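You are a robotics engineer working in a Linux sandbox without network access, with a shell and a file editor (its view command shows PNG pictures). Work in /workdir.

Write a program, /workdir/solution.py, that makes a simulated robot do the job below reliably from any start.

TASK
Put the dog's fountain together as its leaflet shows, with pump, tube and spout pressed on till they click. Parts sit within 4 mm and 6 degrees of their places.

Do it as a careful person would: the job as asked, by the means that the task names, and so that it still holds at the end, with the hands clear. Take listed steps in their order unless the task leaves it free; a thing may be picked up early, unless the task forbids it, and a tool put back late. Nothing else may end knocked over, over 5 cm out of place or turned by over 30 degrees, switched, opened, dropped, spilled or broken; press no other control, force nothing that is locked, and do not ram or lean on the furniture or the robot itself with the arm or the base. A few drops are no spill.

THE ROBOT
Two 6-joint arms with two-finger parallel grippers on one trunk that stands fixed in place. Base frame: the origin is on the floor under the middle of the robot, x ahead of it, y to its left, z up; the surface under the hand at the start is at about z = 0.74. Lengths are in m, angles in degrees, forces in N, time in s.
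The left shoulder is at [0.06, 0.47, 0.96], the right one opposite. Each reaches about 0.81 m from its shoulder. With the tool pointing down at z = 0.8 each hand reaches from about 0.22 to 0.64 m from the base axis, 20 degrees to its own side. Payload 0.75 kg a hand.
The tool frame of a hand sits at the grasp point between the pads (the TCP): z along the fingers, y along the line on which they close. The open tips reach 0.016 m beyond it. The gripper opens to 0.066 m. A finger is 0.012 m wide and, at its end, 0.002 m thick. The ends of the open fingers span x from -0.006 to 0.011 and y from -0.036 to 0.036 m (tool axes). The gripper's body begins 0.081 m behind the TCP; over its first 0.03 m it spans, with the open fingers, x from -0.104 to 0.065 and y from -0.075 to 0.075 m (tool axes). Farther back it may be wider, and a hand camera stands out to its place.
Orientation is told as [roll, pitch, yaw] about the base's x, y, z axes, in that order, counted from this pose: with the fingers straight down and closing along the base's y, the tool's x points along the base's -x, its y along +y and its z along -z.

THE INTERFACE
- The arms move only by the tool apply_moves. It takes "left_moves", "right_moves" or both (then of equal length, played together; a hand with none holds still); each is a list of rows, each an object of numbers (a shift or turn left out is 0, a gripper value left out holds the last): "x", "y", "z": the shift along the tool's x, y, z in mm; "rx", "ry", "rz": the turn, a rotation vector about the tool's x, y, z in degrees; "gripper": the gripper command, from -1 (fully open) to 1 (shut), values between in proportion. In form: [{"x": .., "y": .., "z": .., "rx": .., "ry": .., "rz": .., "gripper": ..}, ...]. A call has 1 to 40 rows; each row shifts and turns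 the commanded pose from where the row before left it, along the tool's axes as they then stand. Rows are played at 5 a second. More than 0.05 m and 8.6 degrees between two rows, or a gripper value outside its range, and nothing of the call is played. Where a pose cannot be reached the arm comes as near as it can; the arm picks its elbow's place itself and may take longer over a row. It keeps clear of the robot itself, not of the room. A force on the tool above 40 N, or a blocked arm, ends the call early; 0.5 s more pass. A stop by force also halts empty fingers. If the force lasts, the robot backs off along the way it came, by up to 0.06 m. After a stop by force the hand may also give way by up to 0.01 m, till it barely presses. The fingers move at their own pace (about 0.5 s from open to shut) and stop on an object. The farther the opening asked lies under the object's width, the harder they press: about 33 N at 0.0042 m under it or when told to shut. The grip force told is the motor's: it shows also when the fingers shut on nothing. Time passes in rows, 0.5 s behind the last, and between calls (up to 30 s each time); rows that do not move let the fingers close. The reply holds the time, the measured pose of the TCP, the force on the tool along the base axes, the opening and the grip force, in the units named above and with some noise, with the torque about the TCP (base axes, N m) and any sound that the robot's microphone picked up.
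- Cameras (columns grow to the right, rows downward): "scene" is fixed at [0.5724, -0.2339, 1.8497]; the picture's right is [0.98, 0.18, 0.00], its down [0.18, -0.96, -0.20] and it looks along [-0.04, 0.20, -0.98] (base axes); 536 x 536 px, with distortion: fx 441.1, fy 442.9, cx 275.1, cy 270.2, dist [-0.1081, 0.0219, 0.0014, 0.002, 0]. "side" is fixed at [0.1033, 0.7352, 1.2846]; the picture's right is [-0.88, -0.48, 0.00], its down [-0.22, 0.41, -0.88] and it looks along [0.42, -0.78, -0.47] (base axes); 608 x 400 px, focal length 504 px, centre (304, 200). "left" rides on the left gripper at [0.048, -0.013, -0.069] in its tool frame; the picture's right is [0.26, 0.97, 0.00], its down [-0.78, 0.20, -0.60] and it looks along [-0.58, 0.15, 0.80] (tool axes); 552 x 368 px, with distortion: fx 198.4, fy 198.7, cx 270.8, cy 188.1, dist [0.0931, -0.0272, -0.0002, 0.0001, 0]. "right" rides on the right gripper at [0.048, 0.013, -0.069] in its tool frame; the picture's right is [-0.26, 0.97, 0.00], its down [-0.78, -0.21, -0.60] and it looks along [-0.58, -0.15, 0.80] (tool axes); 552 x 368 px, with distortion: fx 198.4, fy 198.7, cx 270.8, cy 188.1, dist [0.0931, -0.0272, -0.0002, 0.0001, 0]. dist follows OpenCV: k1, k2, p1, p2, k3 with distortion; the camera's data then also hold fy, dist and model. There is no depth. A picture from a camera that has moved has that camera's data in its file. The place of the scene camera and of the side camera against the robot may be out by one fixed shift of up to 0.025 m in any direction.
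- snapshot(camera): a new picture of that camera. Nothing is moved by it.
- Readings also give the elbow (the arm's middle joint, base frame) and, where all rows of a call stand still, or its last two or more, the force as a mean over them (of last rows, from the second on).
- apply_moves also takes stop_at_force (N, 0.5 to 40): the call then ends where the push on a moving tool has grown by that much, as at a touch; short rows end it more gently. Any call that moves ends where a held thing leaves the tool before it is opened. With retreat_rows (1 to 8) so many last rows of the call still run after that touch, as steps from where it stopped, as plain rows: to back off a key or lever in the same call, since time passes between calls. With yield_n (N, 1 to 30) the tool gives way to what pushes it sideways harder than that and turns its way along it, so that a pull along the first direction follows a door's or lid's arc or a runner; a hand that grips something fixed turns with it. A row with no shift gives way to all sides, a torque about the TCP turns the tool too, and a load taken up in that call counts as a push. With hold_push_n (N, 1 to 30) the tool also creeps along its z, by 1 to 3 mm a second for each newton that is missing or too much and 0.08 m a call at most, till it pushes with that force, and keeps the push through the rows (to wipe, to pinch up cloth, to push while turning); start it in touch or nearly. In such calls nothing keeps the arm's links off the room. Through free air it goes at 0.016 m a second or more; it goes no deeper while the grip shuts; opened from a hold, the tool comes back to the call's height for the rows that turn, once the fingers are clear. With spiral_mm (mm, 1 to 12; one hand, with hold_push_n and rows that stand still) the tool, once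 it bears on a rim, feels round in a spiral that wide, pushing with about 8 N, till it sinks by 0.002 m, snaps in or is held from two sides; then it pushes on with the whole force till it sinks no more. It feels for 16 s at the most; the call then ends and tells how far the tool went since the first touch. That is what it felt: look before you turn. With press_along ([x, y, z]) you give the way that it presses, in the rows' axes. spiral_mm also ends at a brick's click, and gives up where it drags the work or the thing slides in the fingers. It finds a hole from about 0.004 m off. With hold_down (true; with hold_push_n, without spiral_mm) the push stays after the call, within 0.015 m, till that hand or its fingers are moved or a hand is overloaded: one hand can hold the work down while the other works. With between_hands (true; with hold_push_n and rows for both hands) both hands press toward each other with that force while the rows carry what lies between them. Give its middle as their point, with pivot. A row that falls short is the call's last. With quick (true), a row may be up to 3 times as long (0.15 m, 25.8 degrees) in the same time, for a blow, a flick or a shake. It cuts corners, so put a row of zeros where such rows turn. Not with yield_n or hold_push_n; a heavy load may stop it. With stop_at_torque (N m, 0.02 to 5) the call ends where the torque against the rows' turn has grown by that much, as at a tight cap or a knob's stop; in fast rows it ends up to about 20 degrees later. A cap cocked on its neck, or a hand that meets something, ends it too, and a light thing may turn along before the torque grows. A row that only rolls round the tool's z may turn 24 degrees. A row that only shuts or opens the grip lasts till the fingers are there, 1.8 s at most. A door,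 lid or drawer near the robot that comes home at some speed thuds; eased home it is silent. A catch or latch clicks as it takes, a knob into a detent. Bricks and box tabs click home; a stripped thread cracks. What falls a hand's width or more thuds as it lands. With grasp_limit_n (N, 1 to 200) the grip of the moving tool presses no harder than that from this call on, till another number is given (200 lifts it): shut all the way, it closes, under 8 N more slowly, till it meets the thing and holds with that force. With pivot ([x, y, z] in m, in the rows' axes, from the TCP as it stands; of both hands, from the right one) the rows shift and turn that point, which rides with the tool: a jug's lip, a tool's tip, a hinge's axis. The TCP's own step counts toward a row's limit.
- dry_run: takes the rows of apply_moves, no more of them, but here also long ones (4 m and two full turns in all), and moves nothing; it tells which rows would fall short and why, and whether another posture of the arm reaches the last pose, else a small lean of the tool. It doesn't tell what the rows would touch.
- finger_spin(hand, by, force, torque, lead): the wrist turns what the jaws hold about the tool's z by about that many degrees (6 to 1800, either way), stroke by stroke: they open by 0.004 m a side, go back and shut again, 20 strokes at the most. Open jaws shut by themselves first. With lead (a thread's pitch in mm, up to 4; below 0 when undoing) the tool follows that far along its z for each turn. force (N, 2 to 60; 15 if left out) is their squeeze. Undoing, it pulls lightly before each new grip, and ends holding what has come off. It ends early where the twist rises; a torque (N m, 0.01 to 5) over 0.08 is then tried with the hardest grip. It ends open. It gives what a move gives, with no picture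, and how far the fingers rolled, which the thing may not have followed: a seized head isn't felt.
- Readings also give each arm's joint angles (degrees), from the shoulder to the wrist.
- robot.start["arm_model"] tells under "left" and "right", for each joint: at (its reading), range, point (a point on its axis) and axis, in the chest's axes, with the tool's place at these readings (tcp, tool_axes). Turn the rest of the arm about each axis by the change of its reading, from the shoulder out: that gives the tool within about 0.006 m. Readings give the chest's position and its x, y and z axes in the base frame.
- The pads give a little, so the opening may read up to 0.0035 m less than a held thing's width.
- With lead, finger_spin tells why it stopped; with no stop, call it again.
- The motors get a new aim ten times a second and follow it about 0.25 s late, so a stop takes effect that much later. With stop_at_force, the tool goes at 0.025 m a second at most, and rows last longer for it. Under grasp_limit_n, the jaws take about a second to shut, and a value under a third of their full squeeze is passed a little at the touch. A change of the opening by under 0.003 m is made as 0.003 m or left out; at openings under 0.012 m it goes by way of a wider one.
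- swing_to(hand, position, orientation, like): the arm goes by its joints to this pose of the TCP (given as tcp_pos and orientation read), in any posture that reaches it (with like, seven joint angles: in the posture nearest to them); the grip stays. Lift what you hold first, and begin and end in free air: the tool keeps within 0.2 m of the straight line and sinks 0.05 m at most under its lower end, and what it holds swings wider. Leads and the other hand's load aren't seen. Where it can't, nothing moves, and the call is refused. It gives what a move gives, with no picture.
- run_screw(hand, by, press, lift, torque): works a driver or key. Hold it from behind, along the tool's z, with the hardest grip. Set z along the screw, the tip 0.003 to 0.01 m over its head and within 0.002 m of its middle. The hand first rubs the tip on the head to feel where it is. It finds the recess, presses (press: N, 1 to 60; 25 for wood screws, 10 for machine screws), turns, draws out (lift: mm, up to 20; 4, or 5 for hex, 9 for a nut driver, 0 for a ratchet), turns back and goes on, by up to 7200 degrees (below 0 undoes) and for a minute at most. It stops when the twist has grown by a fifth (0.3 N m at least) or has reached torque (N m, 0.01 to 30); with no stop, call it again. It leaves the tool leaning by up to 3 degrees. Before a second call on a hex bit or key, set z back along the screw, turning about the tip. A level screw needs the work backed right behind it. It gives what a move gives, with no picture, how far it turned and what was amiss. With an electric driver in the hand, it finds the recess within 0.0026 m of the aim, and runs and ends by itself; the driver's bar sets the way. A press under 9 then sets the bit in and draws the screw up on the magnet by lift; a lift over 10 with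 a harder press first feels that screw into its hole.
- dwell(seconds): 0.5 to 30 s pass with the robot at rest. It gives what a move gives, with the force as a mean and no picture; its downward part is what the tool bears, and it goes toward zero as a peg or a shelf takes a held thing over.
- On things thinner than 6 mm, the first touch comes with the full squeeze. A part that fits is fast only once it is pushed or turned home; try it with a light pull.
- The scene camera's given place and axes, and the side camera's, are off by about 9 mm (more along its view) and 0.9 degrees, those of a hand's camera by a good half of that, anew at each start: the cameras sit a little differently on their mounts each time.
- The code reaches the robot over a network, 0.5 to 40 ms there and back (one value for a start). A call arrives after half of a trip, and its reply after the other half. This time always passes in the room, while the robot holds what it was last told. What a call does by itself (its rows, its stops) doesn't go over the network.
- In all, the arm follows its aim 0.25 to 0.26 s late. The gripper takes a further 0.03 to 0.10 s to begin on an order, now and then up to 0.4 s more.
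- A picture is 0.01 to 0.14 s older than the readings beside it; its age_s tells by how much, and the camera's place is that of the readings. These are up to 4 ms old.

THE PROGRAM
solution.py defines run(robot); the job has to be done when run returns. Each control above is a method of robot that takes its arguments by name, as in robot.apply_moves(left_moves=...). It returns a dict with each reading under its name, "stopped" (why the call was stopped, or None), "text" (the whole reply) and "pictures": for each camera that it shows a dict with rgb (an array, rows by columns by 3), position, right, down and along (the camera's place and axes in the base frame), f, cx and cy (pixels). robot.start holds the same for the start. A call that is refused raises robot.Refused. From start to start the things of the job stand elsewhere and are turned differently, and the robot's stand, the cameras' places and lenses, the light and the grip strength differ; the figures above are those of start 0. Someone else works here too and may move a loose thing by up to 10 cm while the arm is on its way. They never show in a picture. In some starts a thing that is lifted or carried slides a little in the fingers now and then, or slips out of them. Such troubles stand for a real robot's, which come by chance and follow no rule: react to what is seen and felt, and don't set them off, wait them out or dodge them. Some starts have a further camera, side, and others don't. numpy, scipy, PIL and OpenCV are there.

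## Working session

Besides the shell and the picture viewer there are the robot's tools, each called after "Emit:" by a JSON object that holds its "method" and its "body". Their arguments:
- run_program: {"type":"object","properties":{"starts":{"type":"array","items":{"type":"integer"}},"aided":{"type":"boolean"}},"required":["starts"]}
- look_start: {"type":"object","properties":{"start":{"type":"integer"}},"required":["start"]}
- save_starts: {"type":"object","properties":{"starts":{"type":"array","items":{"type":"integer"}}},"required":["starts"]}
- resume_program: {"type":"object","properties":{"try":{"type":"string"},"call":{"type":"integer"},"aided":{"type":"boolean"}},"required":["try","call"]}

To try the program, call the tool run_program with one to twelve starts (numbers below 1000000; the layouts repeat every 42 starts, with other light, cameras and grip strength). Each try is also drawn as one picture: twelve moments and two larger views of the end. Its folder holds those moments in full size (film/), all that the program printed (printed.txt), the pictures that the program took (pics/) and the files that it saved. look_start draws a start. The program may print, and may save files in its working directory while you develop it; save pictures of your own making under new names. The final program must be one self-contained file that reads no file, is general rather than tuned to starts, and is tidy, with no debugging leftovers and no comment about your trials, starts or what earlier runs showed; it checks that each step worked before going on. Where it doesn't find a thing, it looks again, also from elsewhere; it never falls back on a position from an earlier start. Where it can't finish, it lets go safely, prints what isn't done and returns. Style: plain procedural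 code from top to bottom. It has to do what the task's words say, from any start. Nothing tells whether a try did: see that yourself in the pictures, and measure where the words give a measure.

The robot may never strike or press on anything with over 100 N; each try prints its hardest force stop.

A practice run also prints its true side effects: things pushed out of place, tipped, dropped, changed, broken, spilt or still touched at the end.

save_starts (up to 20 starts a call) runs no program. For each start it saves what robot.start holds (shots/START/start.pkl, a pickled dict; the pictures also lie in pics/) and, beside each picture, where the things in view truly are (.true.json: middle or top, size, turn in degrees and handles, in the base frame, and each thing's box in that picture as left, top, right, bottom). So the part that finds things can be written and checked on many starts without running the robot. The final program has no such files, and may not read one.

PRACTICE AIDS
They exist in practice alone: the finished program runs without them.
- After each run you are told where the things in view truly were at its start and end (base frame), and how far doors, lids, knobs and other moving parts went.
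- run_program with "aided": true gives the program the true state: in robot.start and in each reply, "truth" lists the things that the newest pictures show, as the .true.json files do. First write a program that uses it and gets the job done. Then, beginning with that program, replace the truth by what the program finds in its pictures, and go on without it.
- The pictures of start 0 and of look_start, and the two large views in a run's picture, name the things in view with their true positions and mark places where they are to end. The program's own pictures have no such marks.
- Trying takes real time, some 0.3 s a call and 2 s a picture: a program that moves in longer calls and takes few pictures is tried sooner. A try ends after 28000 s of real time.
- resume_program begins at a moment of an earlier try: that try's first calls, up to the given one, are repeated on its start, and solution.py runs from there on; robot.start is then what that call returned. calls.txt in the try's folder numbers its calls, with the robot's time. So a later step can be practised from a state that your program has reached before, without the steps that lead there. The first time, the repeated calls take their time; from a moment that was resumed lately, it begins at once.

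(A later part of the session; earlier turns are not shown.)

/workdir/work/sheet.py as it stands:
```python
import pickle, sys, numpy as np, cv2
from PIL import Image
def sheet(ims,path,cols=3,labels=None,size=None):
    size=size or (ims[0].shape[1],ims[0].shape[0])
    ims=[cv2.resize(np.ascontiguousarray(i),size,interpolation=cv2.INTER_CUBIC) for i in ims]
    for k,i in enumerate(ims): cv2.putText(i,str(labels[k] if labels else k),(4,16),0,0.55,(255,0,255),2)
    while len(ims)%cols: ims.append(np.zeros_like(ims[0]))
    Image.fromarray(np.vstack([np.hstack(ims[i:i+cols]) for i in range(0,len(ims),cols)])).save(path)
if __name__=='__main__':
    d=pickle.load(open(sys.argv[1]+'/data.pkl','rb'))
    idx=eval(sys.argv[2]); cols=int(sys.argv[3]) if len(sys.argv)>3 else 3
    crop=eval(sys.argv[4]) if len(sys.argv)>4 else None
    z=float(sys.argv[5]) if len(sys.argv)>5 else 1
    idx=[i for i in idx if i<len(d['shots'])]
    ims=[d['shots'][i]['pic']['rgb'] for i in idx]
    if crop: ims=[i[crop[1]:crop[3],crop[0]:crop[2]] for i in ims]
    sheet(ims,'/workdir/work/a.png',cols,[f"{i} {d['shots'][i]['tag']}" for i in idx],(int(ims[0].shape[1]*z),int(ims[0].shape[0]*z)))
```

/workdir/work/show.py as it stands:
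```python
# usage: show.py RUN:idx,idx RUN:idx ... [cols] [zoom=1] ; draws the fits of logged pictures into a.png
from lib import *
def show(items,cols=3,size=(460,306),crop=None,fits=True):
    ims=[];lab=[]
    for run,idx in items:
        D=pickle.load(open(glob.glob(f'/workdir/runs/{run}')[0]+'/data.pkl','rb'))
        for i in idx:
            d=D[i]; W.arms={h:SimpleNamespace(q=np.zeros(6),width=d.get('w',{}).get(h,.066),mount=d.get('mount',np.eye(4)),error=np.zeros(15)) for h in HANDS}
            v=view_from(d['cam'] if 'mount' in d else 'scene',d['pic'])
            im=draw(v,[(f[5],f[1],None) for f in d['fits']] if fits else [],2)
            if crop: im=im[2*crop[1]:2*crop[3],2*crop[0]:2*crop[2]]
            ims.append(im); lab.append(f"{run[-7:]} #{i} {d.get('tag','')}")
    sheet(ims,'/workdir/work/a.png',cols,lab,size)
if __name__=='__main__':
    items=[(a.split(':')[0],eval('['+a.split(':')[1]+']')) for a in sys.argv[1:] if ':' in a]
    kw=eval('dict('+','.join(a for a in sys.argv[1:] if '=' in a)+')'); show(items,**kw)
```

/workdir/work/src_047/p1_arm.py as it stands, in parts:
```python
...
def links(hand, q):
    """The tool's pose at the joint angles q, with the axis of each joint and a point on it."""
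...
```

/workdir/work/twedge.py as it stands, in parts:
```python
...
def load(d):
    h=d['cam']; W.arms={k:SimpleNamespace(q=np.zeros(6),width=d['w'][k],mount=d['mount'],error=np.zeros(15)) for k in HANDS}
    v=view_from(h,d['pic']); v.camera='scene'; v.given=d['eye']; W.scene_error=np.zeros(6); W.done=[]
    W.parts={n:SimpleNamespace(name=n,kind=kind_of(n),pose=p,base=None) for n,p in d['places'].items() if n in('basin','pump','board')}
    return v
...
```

```bash
cd /workdir/work; grep -n "DROP tray" -A42 ../runs/048_start68/log.txt | cut -c1-175 | sed 's/^[0-9]*[-:]//'
```

```text
 365   >> DROP tray u=0.89 [367.5  63.4 890.7] [([421.0, 210.0, 771.0], 4)]
 365 >> Trouble: dropped.
 365 regroup [0.0, 34.7]
 368 advance tray t=461 cpu=38
 371   find tray scene 0.84 [419.9 214.2 750. ] t0 T[421. 210. 771.] t4
 374   look #60 l MISSING  tray:0.54/189/13[ 0.1 -3.4  2.6] ba fi ri tu T[421. 210. 771.] t4
 377   look #61 l ok  tray:0.57/210/9[-2.  -0.2  3.3] ba fi se T[421. 210. 771.] t4
 380   look #62 l ok  basi:0.89/99/2[-0.5 -0.   1.1] ri pl se tu T[343.  37. 787.] t0
 380   pick_up left tray lean -0 at [423.5 213.1 750.1]
 385     look #63 l MISSING  T[421. 210. 771.] t4
 385 >> Trouble: the tray is not where it was.
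 385 regroup [48.0, 65.9]
 388 advance tray t=490 cpu=42
 394   look #65 l MISSING  tray:0.49/175/12[-2.5 -0.4  2.5] ba fi ri pu tu T[421. 210. 771.] t4
 397   look #66 l ok  tray:0.56/207/7[-1.8 -0.1  2.7] ba fi se T[421. 210. 771.] t4
 400   look #67 l ok  basi:0.87/100/1[-0.4  0.1  1. ] ri pl pu se tu T[343.  37. 787.] t0
 400   pick_up left tray lean -0 at [423.4 213.1 750.2]
 405     look #68 l MISSING  T[421. 210. 771.] t4
 405 >> Trouble: the tray is not where it was.
 405 regroup [48.0, 65.9]
 408 advance tray t=516 cpu=44
 411   find tray scene 0.84 [420.6 214.2 750. ] t0 T[421. 210. 771.] t4
 414   look #70 l ok  tray:0.86/288/54[-0.4  1.5  7. ] tray:0.55/186/6[-0.9  0.5  2.1] ba fi ri pu tu T[421. 210. 771.] t4
 417   look #71 l ok  basi:0.88/102/1[-0.4 -0.   0.9] ri pl pu se tu T[343.  37. 787.] t0
 417   pick_up left tray lean -0 at [421.5 210.6 750. ]
 422     look #72 l MISSING  T[421. 210. 771.] t4
 422 >> Trouble: the tray is not where it was.
 422 regroup [48.0, 65.9]
 425 advance tray t=539 cpu=48
 428   find tray scene 0.84 [420.6 214.3 750. ] t0 T[421. 210. 771.] t4
 431   look #74 l MISSING  tray:0.55/196/12[ 0.  -3.4  2.1] ba fi ri pu tu T[421. 210. 771.] t4
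 434   look #75 l ok  tray:0.57/209/8[-1.9 -0.2  3.1] ba fi se T[421. 210. 771.] t4
 437   look #76 l ok  basi:0.89/101/1[-0.2 -0.1  0.5] tr ri pl pu se tu T[343.  37. 787.] t0
 437   pick_up left tray lean -0 at [424.5 214.1 750.2]
 442     look #77 l MISSING  T[421. 210. 771.] t4
 442 >> Trouble: the tray is not where it was.
 442 regroup [48.0, 65.9]
 445 advance tray t=567 cpu=52
 448   find tray scene 0.84 [421.  214.2 750. ] t0 T[421. 210. 771.] t4
 451   look #79 l MISSING  tray:0.54/189/13[-0.6 -3.4  2.4] ba fi ri tu T[421. 210. 771.] t4
 454   look #80 l ok  tray:0.58/212/6[-1.5 -0.1  2.5] ba fi T[421. 210. 771.] t4
 457   look #81 l ok  basi:0.89/101/1[-0.3 -0.   0.7] tr ri pl pu se tu T[343.  37. 787.] t0
 457   pick_up left tray lean -0 at [424.6 214.4 750.2]
```

```bash
cd /workdir/work; cat > t.py <<'E'
from lib import *
P=pickle.load(open('/workdir/runs/048_start64/plays.pkl','rb'))
for p in P:
    if p['n'] in (206,209,210,211,213,216,221,224,236,238,254,257,258,259,262,269,272,283,297,326,329,330,331,333,336,338,339,370,387,390,394):
        T=links(p['h'],p['q1'])[0]
        print(p['n'],p['by'][:3],'cmd',p['cs'][-1]/DEG,'got-cmd',(p['q1']-p['cs'][-1])/DEG,'F',p['F'].round(),'z%.0f'%(T[2,3]*1000),(T[:3,2]*10).round())
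E
python3 t.py; python3 show.py 048_start64:41,42,43,47,48,56,60,61,62 cols=3
```

```text
206 fol cmd [ 36.8  41.   91.5 -51.6  35.7  89. ] got-cmd [ 0.2 -2.3  0.2 -0.3  1.3 -0.6] F [-15.  -6.  29.] z845 [ 6. -2. -8.]
209 fol cmd [ 36.3  44.3  91.7 -56.5  33.6  94.6] got-cmd [ 1.9 -1.6 -0.7 -1.3 -0.3  0. ] F [-2.  4. 20.] z820 [ 6. -1. -8.]
210 fol cmd [ 36.3  44.3  91.7 -56.3  33.8  94.6] got-cmd [ 1.9 -1.6 -0.7 -1.5 -0.6 -0. ] F [-3.  4. 20.] z820 [ 6. -1. -8.]
211 fol cmd [ 35.8  44.8  92.1 -56.3  33.8  94.6] got-cmd [ 2.4 -2.  -1.2 -1.4 -0.6 -0.2] F [-1.  7. 22.] z819 [ 6. -1. -8.]
213 nud cmd [ 37.5  46.7  90.9 -60.1  38.   96.5] got-cmd [ 1.9 -2.7 -1.3 -0.3 -0.8  1.4] F [-6.  1. 27.] z820 [ 6. -2. -8.]
216 nud cmd [ 39.8  49.2  87.5 -60.5  46.9  93.2] got-cmd [ 1.4 -2.8 -1.3 -1.3 -0.9  1.7] F [-2.  4. 25.] z824 [ 6. -3. -7.]
221 nud cmd [ 41.2  52.1  82.7 -57.5  54.7  86.5] got-cmd [ 1.1 -3.3 -1.2 -1.7 -0.5  1.6] F [-2. -1. 32.] z828 [ 6. -4. -7.]
224 fol cmd [ 35.3  42.9  92.6 -54.9  34.3  93.5] got-cmd [ 2.1 -0.6 -2.  -1.5 -0.6 -0.4] F [13. 14. 11.] z824 [ 6. -1. -8.]
236 nud cmd [ 40.7  49.8  81.4 -52.5  56.8  80.6] got-cmd [ 1.  -1.  -1.2 -1.3 -1.1  1.3] F [ 6.  4. 11.] z826 [ 5. -4. -7.]
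238 nud cmd [ 40.6  50.7  79.9 -50.9  58.2  78.8] got-cmd [ 1.1 -1.5 -0.7 -1.6 -1.1  1.4] F [ 0.  2. 16.] z826 [ 5. -4. -7.]
254 fol cmd [ 33.   43.   91.  -50.7  34.8  84.9] got-cmd [-0.2  0.3  0.2  0.4  0.1 -0.6] F [2. 0. 3.] z806 [ 5. -2. -8.]
257 fol cmd [ 33.   46.2  90.2 -55.5  32.7  90.4] got-cmd [-0.3 -0.5  0.8  0.3  0.5 -0.4] F [-4. -4. 12.] z791 [ 5. -2. -8.]
258 fol cmd [ 33.   46.2  90.2 -55.5  32.7  90.4] got-cmd [-0.3 -0.4  0.8 -0.2  0.3 -0.1] F [-6. -4. 11.] z791 [ 5. -2. -8.]
259 fol cmd [ 33.5  44.2  89.9 -55.5  32.7  90.4] got-cmd [-0.7  1.6  1.  -0.2  0.1  0.3] F [ 2. -1. -4.] z791 [ 5. -2. -8.]
262 nud cmd [ 32.4  44.6  90.9 -52.4  29.3  88. ] got-cmd [-0.1  0.5  0.3 -0.7  0.2  1. ] F [2. 1. 2.] z792 [ 5. -1. -8.]
269 nud cmd [ 31.8  44.   91.1 -49.   26.5  85.2] got-cmd [-0.5  0.7  0.4  0.2  0.6 -0. ] F [ 0. -2.  2.] z791 [ 5. -1. -9.]
272 fol cmd [ 35.   46.2  89.  -56.3  31.9  90.9] got-cmd [-1.6  0.2  1.1  0.4 -0.2 -0.3] F [-5. -7.  4.] z790 [ 6. -2. -8.]
283 nud cmd [ 33.5  44.2  90.7 -55.6  28.3  91. ] got-cmd [-0.8  1.   0.7  0.1  0.8 -0.1] F [-2. -4.  1.] z793 [ 6. -1. -8.]
297 nud cmd [ 33.4  46.1  90.1 -56.   26.5  91.9] got-cmd [-1.   1.2  0.8  0.1  1.1  0.2] F [-0. -3.  1.] z777 [ 5. -1. -8.]
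326 fol cmd [ 30.2  42.5  90.7 -49.7  22.8 -92.6] got-cmd [ 0.9 -0.6 -0.3 -0.9 -0.4  0.4] F [-2.  1. 14.] z826 [ 6.  0. -8.]
329 fol cmd [ 30.2  45.9  90.7 -57.9  20.7 -83.9] got-cmd [ 1.7 -2.6 -0.5 -0.4 -0.4 -0.7] F [-9. -0. 27.] z820 [ 6.  0. -8.]
330 fol cmd [ 30.2  45.9  90.7 -57.8  20.9 -83.9] got-cmd [ 1.8 -2.5 -0.7 -0.2 -0.2 -0.6] F [-9. -0. 25.] z820 [ 6.  0. -8.]
331 fol cmd [ 29.7  46.4  91.2 -57.8  20.9 -83.9] got-cmd [ 2.4 -2.8 -1.2 -1.9 -0.3  0.7] F [-6.  3. 30.] z820 [ 6.  0. -8.]
333 nud cmd [ 32.3  48.2  89.8 -65.9  27.7 -79. ] got-cmd [ 2.3 -3.1 -0.8 -2.4 -0.7  0.7] F [-6.  3. 31.] z820 [ 7. -1. -7.]
336 nud cmd [ 38.2  53.   86.7 -78.8  46.2 -73.3] got-cmd [ 2.2 -2.3 -1.  -2.5 -0.6 -0.4] F [ 5.  7. 20.] z821 [ 8. -3. -6.]
338 nud cmd [ 41.1  57.9  85.2 -87.2  57.6 -70.2] got-cmd [ 1.6 -3.7 -1.  -1.1  0.   3.4] F [-6. -2. 34.] z831 [ 8. -4. -4.]
339 nud cmd [ 41.7  59.9  84.5 -89.6  61.4 -71.4] got-cmd [ 1.4 -4.8 -0.9 -0.1 -0.8  4.8] F [ 0.  1. -1.] z836 [ 8. -4. -4.]
370 nud cmd [ 27.4  44.4  92.4 -52.7  15.  -86.9] got-cmd [-0.4  0.8  0.3  0.5  0.6 -0.4] F [ 1. -1.  3.] z788 [ 6.  0. -8.]
387 nud cmd [ 30.   48.8  91.4 -75.9  19.7 -65.9] got-cmd [-0.2 -1.2  0.8  0.5  0.8  0.3] F [-19. -10.  22.] z782 [ 6. -0. -8.]
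390 fol cmd [  28.3   32.9   89.2  -41.8   28.4 -105.4] got-cmd [ 0.6 12.   3.2 -9.4 -3.5  8.5] F [ 1.  1. -5.] z788 [ 5. -1. -8.]
394 fol cmd [  28.5   31.8   88.2  -33.2   34.9 -117.8] got-cmd [ 0.3 11.5  3.3 -7.6 -5.5  8.2] F [ 1. -0. -4.] z796 [ 5. -1. -9.]
```

View /workdir/work/a.png

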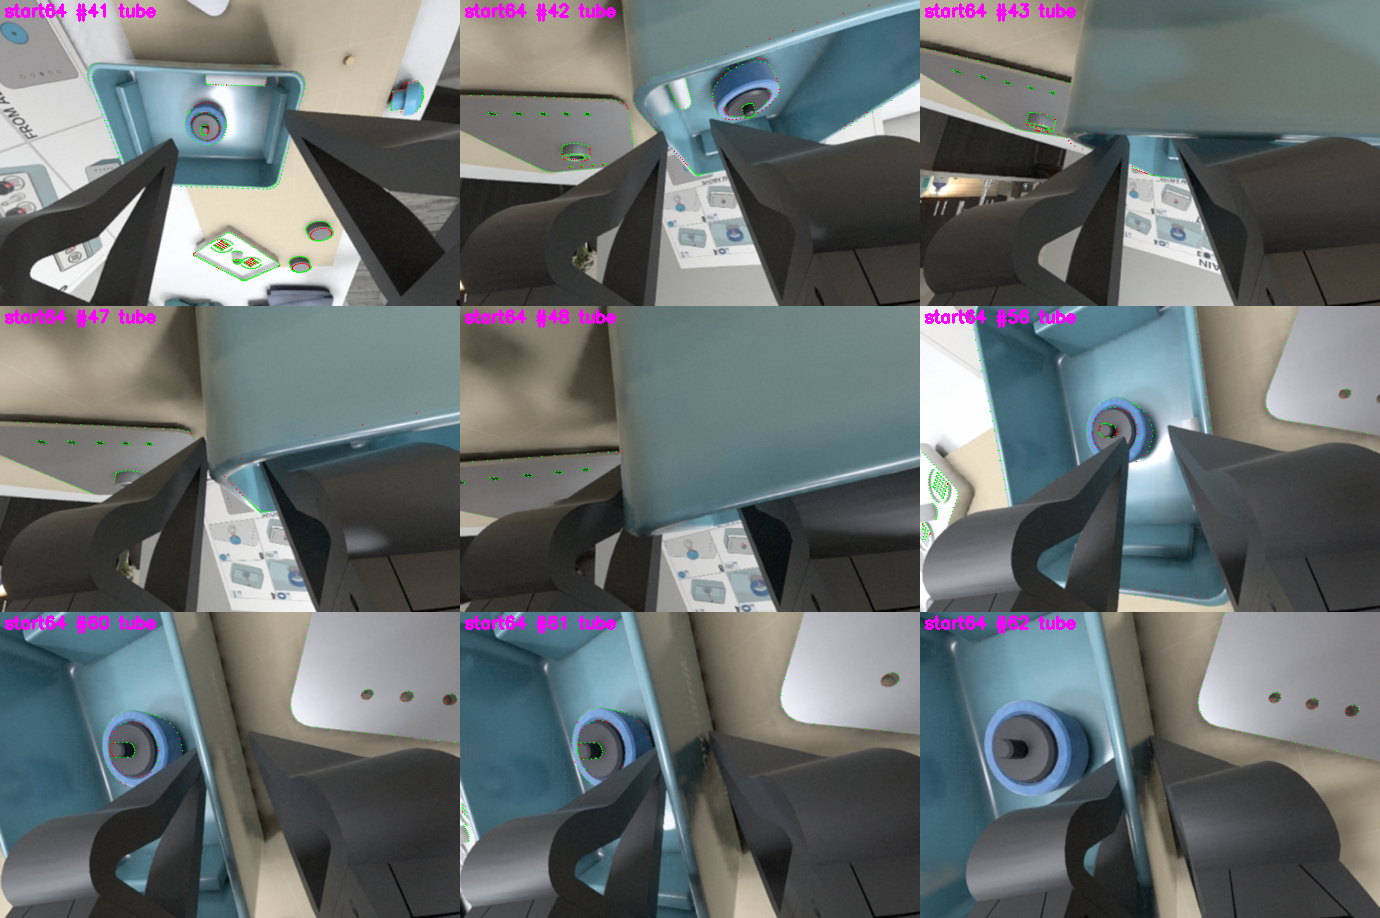

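View /workdir/runs/048_start64/film.png

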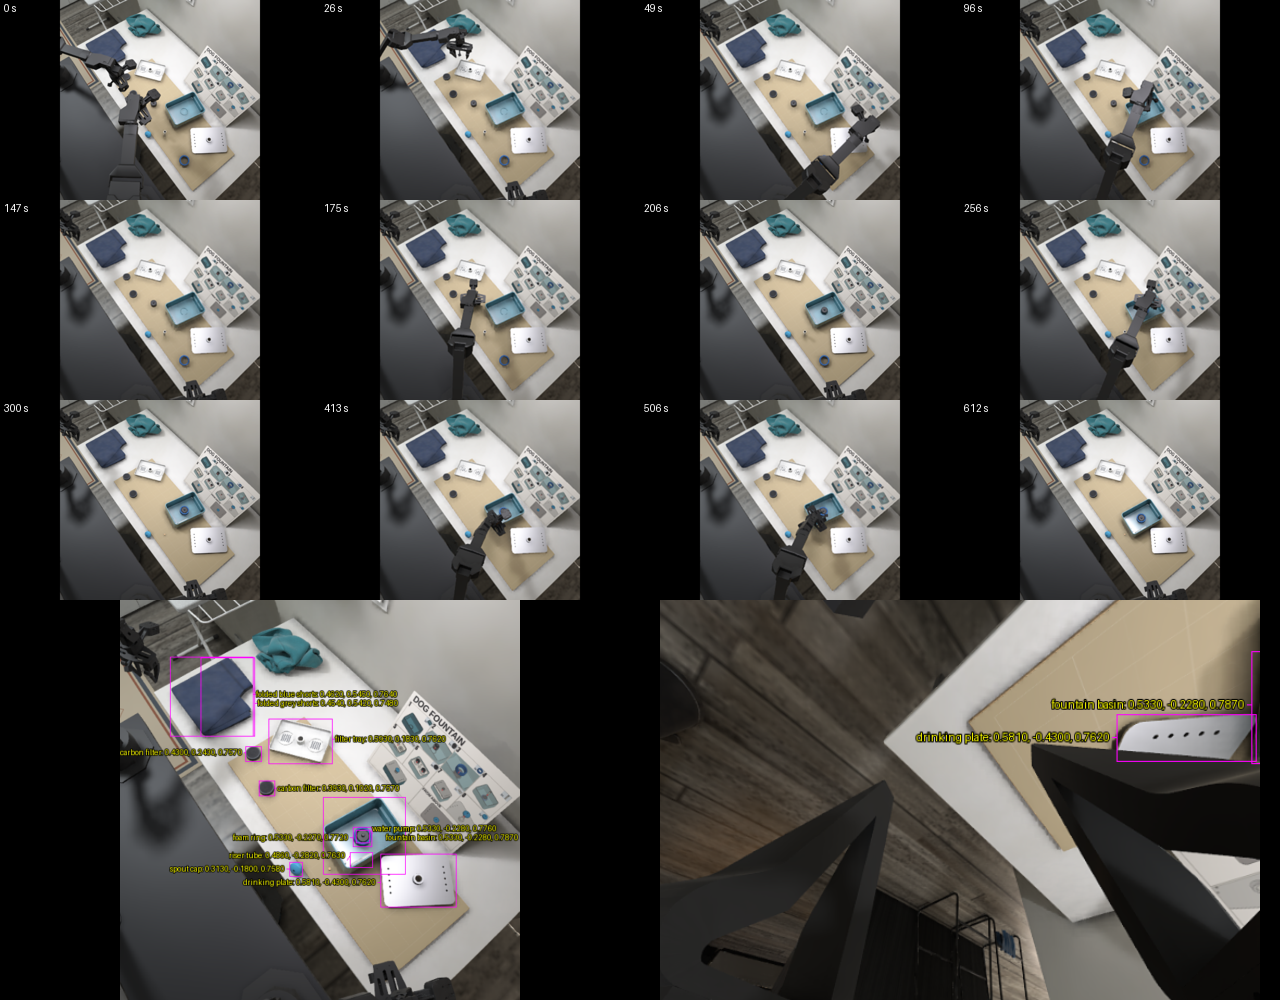

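```bash
cd /workdir/work; ls; wc -l src/*; cat src/p0*; cat src/p1*
```

```text
__pycache__
a.png
b.png
basin.pkl
brief.py
cal_007_start10.pkl
cal_007_start11.pkl
calfit.py
cases.py
d23.py
dbg.py
dev.py
drops.txt
e.py
ed.py
exp.py
fit.py
full_exp.py
geo.py
held.py
hook.py
hook_drop.py
hook_ring.py
hook_ring2.py
ims0.pkl
ims1.pkl
lib.py
list.txt
m0.png
m12.png
m18.png
m24.png
m6.png
mont.py
o1.txt
o2.txt
plate.pkl
plot.py
poses1.pkl
rec.py
relerr.py
rep.py
resume.txt
rows.pkl
scat.py
sheet.py
show.py
src
src_030
src_032
src_038
src_040
src_044
src_046
src_047
stats.py
t.py
t2.py
tbar.py
tbar2.py
tboot.py
tf2.py
tf3.py
tfall.py
tfind.py
tlost.py
tnoise.py
tnudge.py
tplan.py
tpress.py
tray.pkl
tscene.py
twedge.py
   127 src/p0_head.py
   258 src/p1_arm.py
   173 src/p2_shapes.py
   150 src/p3_vision.py
   184 src/p4_estimate.py
   279 src/p5_find.py
    58 src/p6_travel.py
   291 src/p7_plan.py
   198 src/p8_look.py
   340 src/p9_act.py
  2058 total
"""Puts the dog's fountain together: pump, foam ring, tube, tray, two filters, plate and spout.

Lengths are in metres and angles in radians. A pose is a 4 x 4 matrix in the base frame.
"""
from itertools import chain, cycle
from types import SimpleNamespace

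import cv2
import numpy as np
from scipy.linalg import block_diag

DEG = np.pi / 180
MM = 0.001
HANDS = ("left", "right")

# All that the program knows; run() fills it in.
world = SimpleNamespace()


class Trouble(Exception):
    """A step did not work out."""


# ---------------------------------------------------------------- geometry

def turn(vector):
    return cv2.Rodrigues(np.array(vector, float))[0]


def turn_vector(matrix):
    return cv2.Rodrigues(np.ascontiguousarray(matrix))[0].ravel()


def about_x(angle):
    c, s = np.cos(angle), np.sin(angle)
    return np.array([[1, 0, 0], [0, c, -s], [0, s, c]])


def about_y(angle):
    c, s = np.cos(angle), np.sin(angle)
    return np.array([[c, 0, s], [0, 1, 0], [-s, 0, c]])


def about_z(angle):
    c, s = np.cos(angle), np.sin(angle)
    return np.array([[c, -s, 0], [s, c, 0], [0, 0, 1]])


def pose_of(position, axes=None):
    pose = np.eye(4)
    pose[:3, 3] = position
    if axes is not None:
        pose[:3, :3] = axes
    return pose


def inverse(pose):
    return pose_of(-pose[:3, :3].T @ pose[:3, 3], pose[:3, :3].T)


def apply(pose, points):
    return np.asarray(points) @ pose[:3, :3].T + pose[:3, 3]


def shifted(pose, shift):
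    moved = pose.copy()
    moved[..., :3, 3] += shift
    return moved


def raised(pose, height):
    return shifted(pose, [0, 0, height])


def unit(vectors):
    return vectors / (np.linalg.norm(vectors, axis=-1, keepdims=True) + 1e-12)


def wrap(angle, period=2 * np.pi):
    return (angle + period / 2) % period - period / 2


def yaw_of(pose):
    return np.arctan2(pose[1, 0], pose[0, 0])


def tilt_of(pose):
    return np.arccos(np.clip(pose[2, 2], -1, 1))


def is_askew(pose):
    return tilt_of(pose) > 10 * DEG


def pose_from(step):
    """The pose of a small step: three shifts and a rotation vector."""
    return pose_of(step[:3], turn(step[3:]))


def step_from(pose):
    return np.r_[pose[:3, 3], turn_vector(pose[:3, :3])]


def adjoint(pose):
    """Carries a small step from the frame that the pose describes into the frame that it is given in."""
    x, y, z = pose[:3, 3]
    matrix = np.zeros((6, 6))
    matrix[:3, :3] = matrix[3:, 3:] = pose[:3, :3]
    matrix[:3, 3:] = np.array([[0, -z, y], [z, 0, -x], [-y, x, 0]]) @ pose[:3, :3]
    return matrix


def squared(axes):
    """The rotation nearest to a matrix."""
    left, _, right = np.linalg.svd(axes)
    return left @ right


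def between(first, second, share):
    swing = turn_vector(second[:3, :3] @ first[:3, :3].T)
    return pose_of(first[:3, 3] + share * (second[:3, 3] - first[:3, 3]), turn(share * swing) @ first[:3, :3])


def gap_between(first, second):
    """Distance and angle from one pose to another."""
    cosine = (np.sum(first[:3, :3] * second[:3, :3]) - 1) / 2
    return np.linalg.norm(first[:3, 3] - second[:3, 3]), np.arccos(np.clip(cosine, -1, 1))

# ---------------------------------------------------------------- the arms

SHOULDER = {"left": np.array([0.06, 0.47, 0.96]), "right": np.array([0.06, -0.47, 0.96])}
UPPER_ARM, FOREARM, HAND_LENGTH = 0.3058, 0.300, 0.1997
REACH = 0.594                                        # from shoulder to wrist, with the elbow still bent
STIFFNESS = np.array([43, 265, 227, 10.4, 37, 10.4])  # of the joints, N m per radian
POINTING_DOWN = np.diag([-1.0, 1.0, -1.0])
OPEN = 0.066
TIP = 0.016                                          # the fingertips reach this far beyond the TCP
FINGERTIPS = np.array([2 * MM, 0, TIP])
PINCH = np.array([2, 0, 8]) * MM                     # the middle of the fingertips' faces, in the tool's frame


def links(hand, q):
    """The tool's pose at the joint angles q, with the axis of each joint and a point on it."""
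    waist = about_z(q[0])
    fore = waist @ about_y(q[1] + q[2])
    rolled = fore @ about_z(q[3])
    axes = rolled @ about_y(q[4]) @ about_z(q[5])
    elbow = SHOULDER[hand] + UPPER_ARM * (waist @ about_y(q[1]))[:, 2]
    wrist = elbow + FOREARM * fore[:, 2]
    joint_axes = np.array([waist[:, 2], waist[:, 1], waist[:, 1], fore[:, 2], rolled[:, 1], axes[:, 2]])
    points = np.array([SHOULDER[hand], SHOULDER[hand], elbow, wrist, wrist, wrist])
    return pose_of(wrist + HAND_LENGTH * axes[:, 2], axes), joint_axes, points


def wrist_at(hand, pose):
    """From the shoulder to the wrist; this and the next functions also take whole arrays of poses."""
    return pose[..., :3, 3] - HAND_LENGTH * pose[..., :3, 2] - SHOULDER[hand]


def solve_joints(hand, pose):
    x, y, z = np.moveaxis(wrist_at(hand, pose), -1, 0)
    elbow = np.arccos(np.clip((x * x + y * y + z * z - UPPER_ARM ** 2 - FOREARM ** 2) / (2 * UPPER_ARM * FOREARM), -1, 1))
    waist = np.arctan2(y, x)
    shoulder = np.arctan2(np.hypot(x, y), z) - np.arctan2(FOREARM * np.sin(elbow), UPPER_ARM + FOREARM * np.cos(elbow))
    x, y, z = np.moveaxis(pose[..., :3, :3], (-2, -1), (0, 1))
    x, y = x * np.cos(waist) + y * np.sin(waist), y * np.cos(waist) - x * np.sin(waist)
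    x, z = x * np.cos(shoulder + elbow) - z * np.sin(shoulder + elbow), z * np.cos(shoulder + elbow) + x * np.sin(shoulder + elbow)
    return np.stack([waist, shoulder, elbow, np.arctan2(y[2], x[2]), np.arccos(np.clip(z[2], -1, 1)), np.arctan2(z[1], -z[0])], axis=-1)


def joints_for(hand, pose):
    """The joint readings at which the tool truly has this pose."""
    error = world.arms[hand].error
    return solve_joints(hand, shifted(pose, -error[6:9])) - error[:6]


def stretch(hand, pose):
    """The distance from the shoulder to the wrist that a pose asks for, as the arm reads it."""
    error = world.arms[hand].error
    beyond = np.linalg.norm(wrist_at(hand, pose) - error[6:9], axis=-1) - UPPER_ARM - FOREARM
    elbow = joints_for(hand, pose)[..., 2]
    return np.sqrt(UPPER_ARM ** 2 + FOREARM ** 2 + 2 * UPPER_ARM * FOREARM * np.cos(elbow)) + np.maximum(beyond, 0)


def reachable(hand, pose, slack=0.0):
    _, shoulder, _, roll, pitch, spin = np.moveaxis(joints_for(hand, pose) / DEG, -1, 0)
    length = stretch(hand, pose)
    beyond = np.max([shoulder - 77.5, abs(roll) - 80, 14 - pitch, pitch - 120, abs(spin) - 160], axis=0)
    return (0.24 - slack < length) & (length < REACH + slack) & (beyond < 500 * slack)


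def tool_pose(hand, q=None):
    """Where the tool truly is, given what has been learnt of the arm's errors."""
    arm = world.arms[hand]
    return shifted(links(hand, (arm.q if q is None else q) + arm.error[:6])[0], arm.error[6:9])


def jacobian(hand, q, point):
    """Shift and turn of a point that rides with the tool, per radian of each joint."""
    error = world.arms[hand].error
    _, axes, points = links(hand, q + error[:6])
    return np.hstack([np.cross(axes, point - error[6:9] - points), axes]).T


def within_reach(hand, pose):
    """The pose, drawn toward the shoulder as far as needed."""
    inward = -unit(wrist_at(hand, pose) * [1, 1, 0])
    for _ in range(4):
        pose = shifted(pose, inward * max(0, stretch(hand, pose) - REACH))
    return pose


def bearing(hand, point):
    return np.arctan2(point[1] - SHOULDER[hand][1], point[0] - SHOULDER[hand][0])


def hand_axes(heading, lean=0.0):
    """Tool axes with the jaws closing level and across the heading, the fingers leaning along it."""
    return about_z(heading) @ about_y(-lean) @ POINTING_DOWN


def listen(reply):
    world.clicks += any(line.startswith("heard") and ("snap" in line or "click" in line) for line in reply["text"].splitlines())


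def take_readings(reply):
    for hand, arm in world.arms.items():
        roll, pitch, yaw = np.array(reply[hand + "_orientation"]) * DEG
        axes = about_z(yaw) @ about_y(pitch) @ about_x(roll) @ POINTING_DOWN
        arm.q = solve_joints(hand, pose_of(reply[hand + "_tcp_pos"], axes))
        arm.angles = reply[hand + "_joint angles"]
        arm.width, arm.squeeze = reply[hand + "_gripper_width"], reply[hand + "_grip_force"]
        arm.force = np.array(reply.get(hand + "_mean force", reply[hand + "_wrist_force"]))
    listen(reply)


def leads(hand, q):
    """How far the command has to lead each joint when it turns backward (row 0) or forward (row 1)."""
    upper, fore = np.sin(q[1]), np.sin(q[1] + q[2])
    return world.arms[hand].trim + DEG * np.array([
        [-0.25, -0.25 - 1.55 * upper - 0.76 * fore, -1.15, -0.08, -0.1, -0.3],
        [0.2, 0.1 - 0.62 * upper - 0.1 * fore, -0.12, 0.08, 0.1, 0.3]])


def play(hand, commands, rest=0):
    """Send joint commands as rows of apply_moves."""
    arm = world.arms[hand]
    poses, width = [links(hand, arm.command)[0]], arm.width
    for command in commands:
        first, goal = poses[-1], links(hand, command)[0]
        distance, angle = gap_between(first, goal)
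        count = int(max(distance / 0.048, angle / (8.3 * DEG))) + 1
        poses += [between(first, goal, (i + 1) / count) for i in range(count)]
    steps = [step_from(inverse(first) @ second) / np.repeat([MM, DEG], 3) for first, second in zip(poses, poses[1:])]
    rows = [dict(zip(("x", "y", "z", "rx", "ry", "rz"), step.tolist())) for step in steps] + [{}] * rest
    for first in range(0, len(rows), 40):
        reply = world.robot.apply_moves(**{hand + "_moves": rows[first:first + 40]})
        take_readings(reply)
        if reply["stopped"]:
            arm.command, arm.adrift = arm.q.copy(), True
            if "left the tool" in reply["stopped"] and abs(arm.width - width) < 3 * MM:
                # The jaws have not shut, so the part may only have crept; the next picture will tell.
                nearest = np.argmin([np.abs(command - arm.q).sum() for command in commands])
                return play(hand, commands[nearest:], rest)
            if "measured" not in reply["stopped"]:
                anchor(hand)
            raise Trouble(f"the {hand} arm {reply['stopped']}")
    arm.command = np.array(commands[-1])


def anchor(hand):
    """Swing to where the arm is, in free air; its command, which a stop sets adrift, is then known exactly."""
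    arm = world.arms[hand]
    command = arm.q + leads(hand, arm.q).mean(0)
    pose = links(hand, command)[0]
    axes = pose[:3, :3] @ POINTING_DOWN
    angles = np.array([np.arctan2(axes[2, 1], axes[2, 2]), -np.arcsin(axes[2, 0]), yaw_of(axes)]) / DEG
    arm.adrift = False
    take_readings(world.robot.swing_to(hand=hand, position=pose[:3, 3].tolist(), orientation=angles.tolist(),
                                       like=list(arm.angles)))
    arm.command = command


def follow(hand, poses):
    """Go through poses, with each joint's command leading by its friction and sag."""
    arm = world.arms[hand]
    commands, last = [], arm.q
    for pose in poses:
        q = joints_for(hand, pose)
        moving = np.abs(q - last) > 0.12 * DEG
        arm.forward = np.where(moving, q > last, arm.forward)
        last = np.where(moving, q, last)
        lead = leads(hand, q)
        commands.append(q + np.where(arm.forward, lead[1], lead[0]))
    play(hand, commands)


def straight(first, second, step=0.03):
    distance, angle = gap_between(first, second)
    count = int(max(distance / step, angle / (6 * DEG))) + 1
    return [between(first, second, (i + 1) / count) for i in range(count)]


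def glide(hand, goal, step=0.03):
    follow(hand, [within_reach(hand, pose) for pose in straight(tool_pose(hand), goal, step)])


def nudge(hand, goal, point, lift=True, free=True):
    """One fine correction of a point on the tool. The wrist has little friction and does the sideways
    part; the shoulder does the height; waist and elbow rest."""
    arm = world.arms[hand]
    now = tool_pose(hand)
    miss = apply(goal, point) - apply(now, point)
    twist = turn_vector(goal[:3, :3] @ now[:3, :3].T)[2]
    rates = jacobian(hand, arm.q, apply(now, point))
    used, rows = ([1, 3, 4, 5], [0, 1, 2, 5]) if lift else ([3, 4, 5], [0, 1, 5])
    wanted = arm.q.copy()
    wanted[used] += np.linalg.solve(rates[rows][:, used], np.r_[miss, 0, 0, twist][rows])
    lead = leads(hand, arm.q)
    command = wanted + lead.mean(0)
    if lift:
        arm.forward[1] = wanted[1] > arm.q[1]
        command[1] = wanted[1] + lead[int(arm.forward[1]), 1]
    # The robot ignores very small changes of its aim; a short roll to and fro makes it take them.
    play(hand, [command + [0, 0, 0, 0, 0, 1.3 * DEG], command])
    if free:
        off = np.clip(wanted - arm.q, -0.6 * DEG, 0.6 * DEG)
        arm.trim += off * [0.5, 0, 0.5, 0.2, 0.2, 0.2]
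        arm.trim[int(arm.forward[1]), 1] += 0.4 * off[1] * lift
        arm.trim = np.clip(arm.trim, -DEG, DEG)


def settle(hand, goal, point, across, height=1.5 * MM, twist=2 * DEG):
    """Correct until a point on the tool is where the goal has it."""
    arm = world.arms[hand]
    for attempt in range(12):
        now = tool_pose(hand)
        miss = apply(goal, point) - apply(now, point)
        off = joints_for(hand, goal) - arm.q
        if attempt < 3 and max(abs(off[0]) / 0.4, abs(off[2]) / 0.8) > DEG:
            follow(hand, [goal])
            off = np.clip(joints_for(hand, goal) - arm.q, -DEG, DEG)
            arm.trim[arm.forward[:3].astype(int), [0, 1, 2]] += 0.5 * off[:3]
        elif np.hypot(miss[0], miss[1]) > across or abs(miss[2]) > height or abs(yaw_of(goal @ inverse(now))) > twist:
            nudge(hand, goal, point, lift=abs(miss[2]) > 0.7 * height)
        else:
            return True
    return False


def sink(hand, goal, point, floor):
    """Go down over the goal in short steps, to the height `floor` above it or till something bears the hand.
    Returns the height at which it came to rest."""
    def height():
        return (apply(tool_pose(hand), point) - apply(goal, point))[2]

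    stalls = 0
    while (before := height()) > floor + 1.5 * MM and stalls < (3 if before > 2 * MM else 1):
        step = min(before - floor, 7 * MM) if stalls == 0 else (3 + 3.5 * stalls) * MM
        nudge(hand, raised(goal, before - step), point, free=False)
        stalls = 0 if before - height() > min(step / 3, 1.5 * MM) else stalls + 1
    return height()


def bear_down(hand, q, point, force):
    """Push straight down through a point on the tool, with the joints holding these angles."""
    lead = leads(hand, q)
    command = q + lead.mean(0) - force * jacobian(hand, world.arms[hand].q, apply(tool_pose(hand), point))[2] / STIFFNESS
    command[1] += (lead[1, 1] - lead[0, 1]) / 2
    play(hand, [command], rest=1)


def relax(hand):
    """Take the load off what the hand touches."""
    bear_down(hand, world.arms[hand].q, PINCH, 0)


def set_jaws(hand, width, **limit):
    arm = world.arms[hand]
    q, command, row = arm.q, arm.command, {"gripper": float(np.clip(1 - 2 * width / OPEN, -1, 1))}
    reply = world.robot.apply_moves(**{hand + "_moves": [row]}, **limit)
    take_readings(reply)
    if reply["stopped"]:
        arm.command, arm.adrift = q, True
        play(hand, [command])
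```

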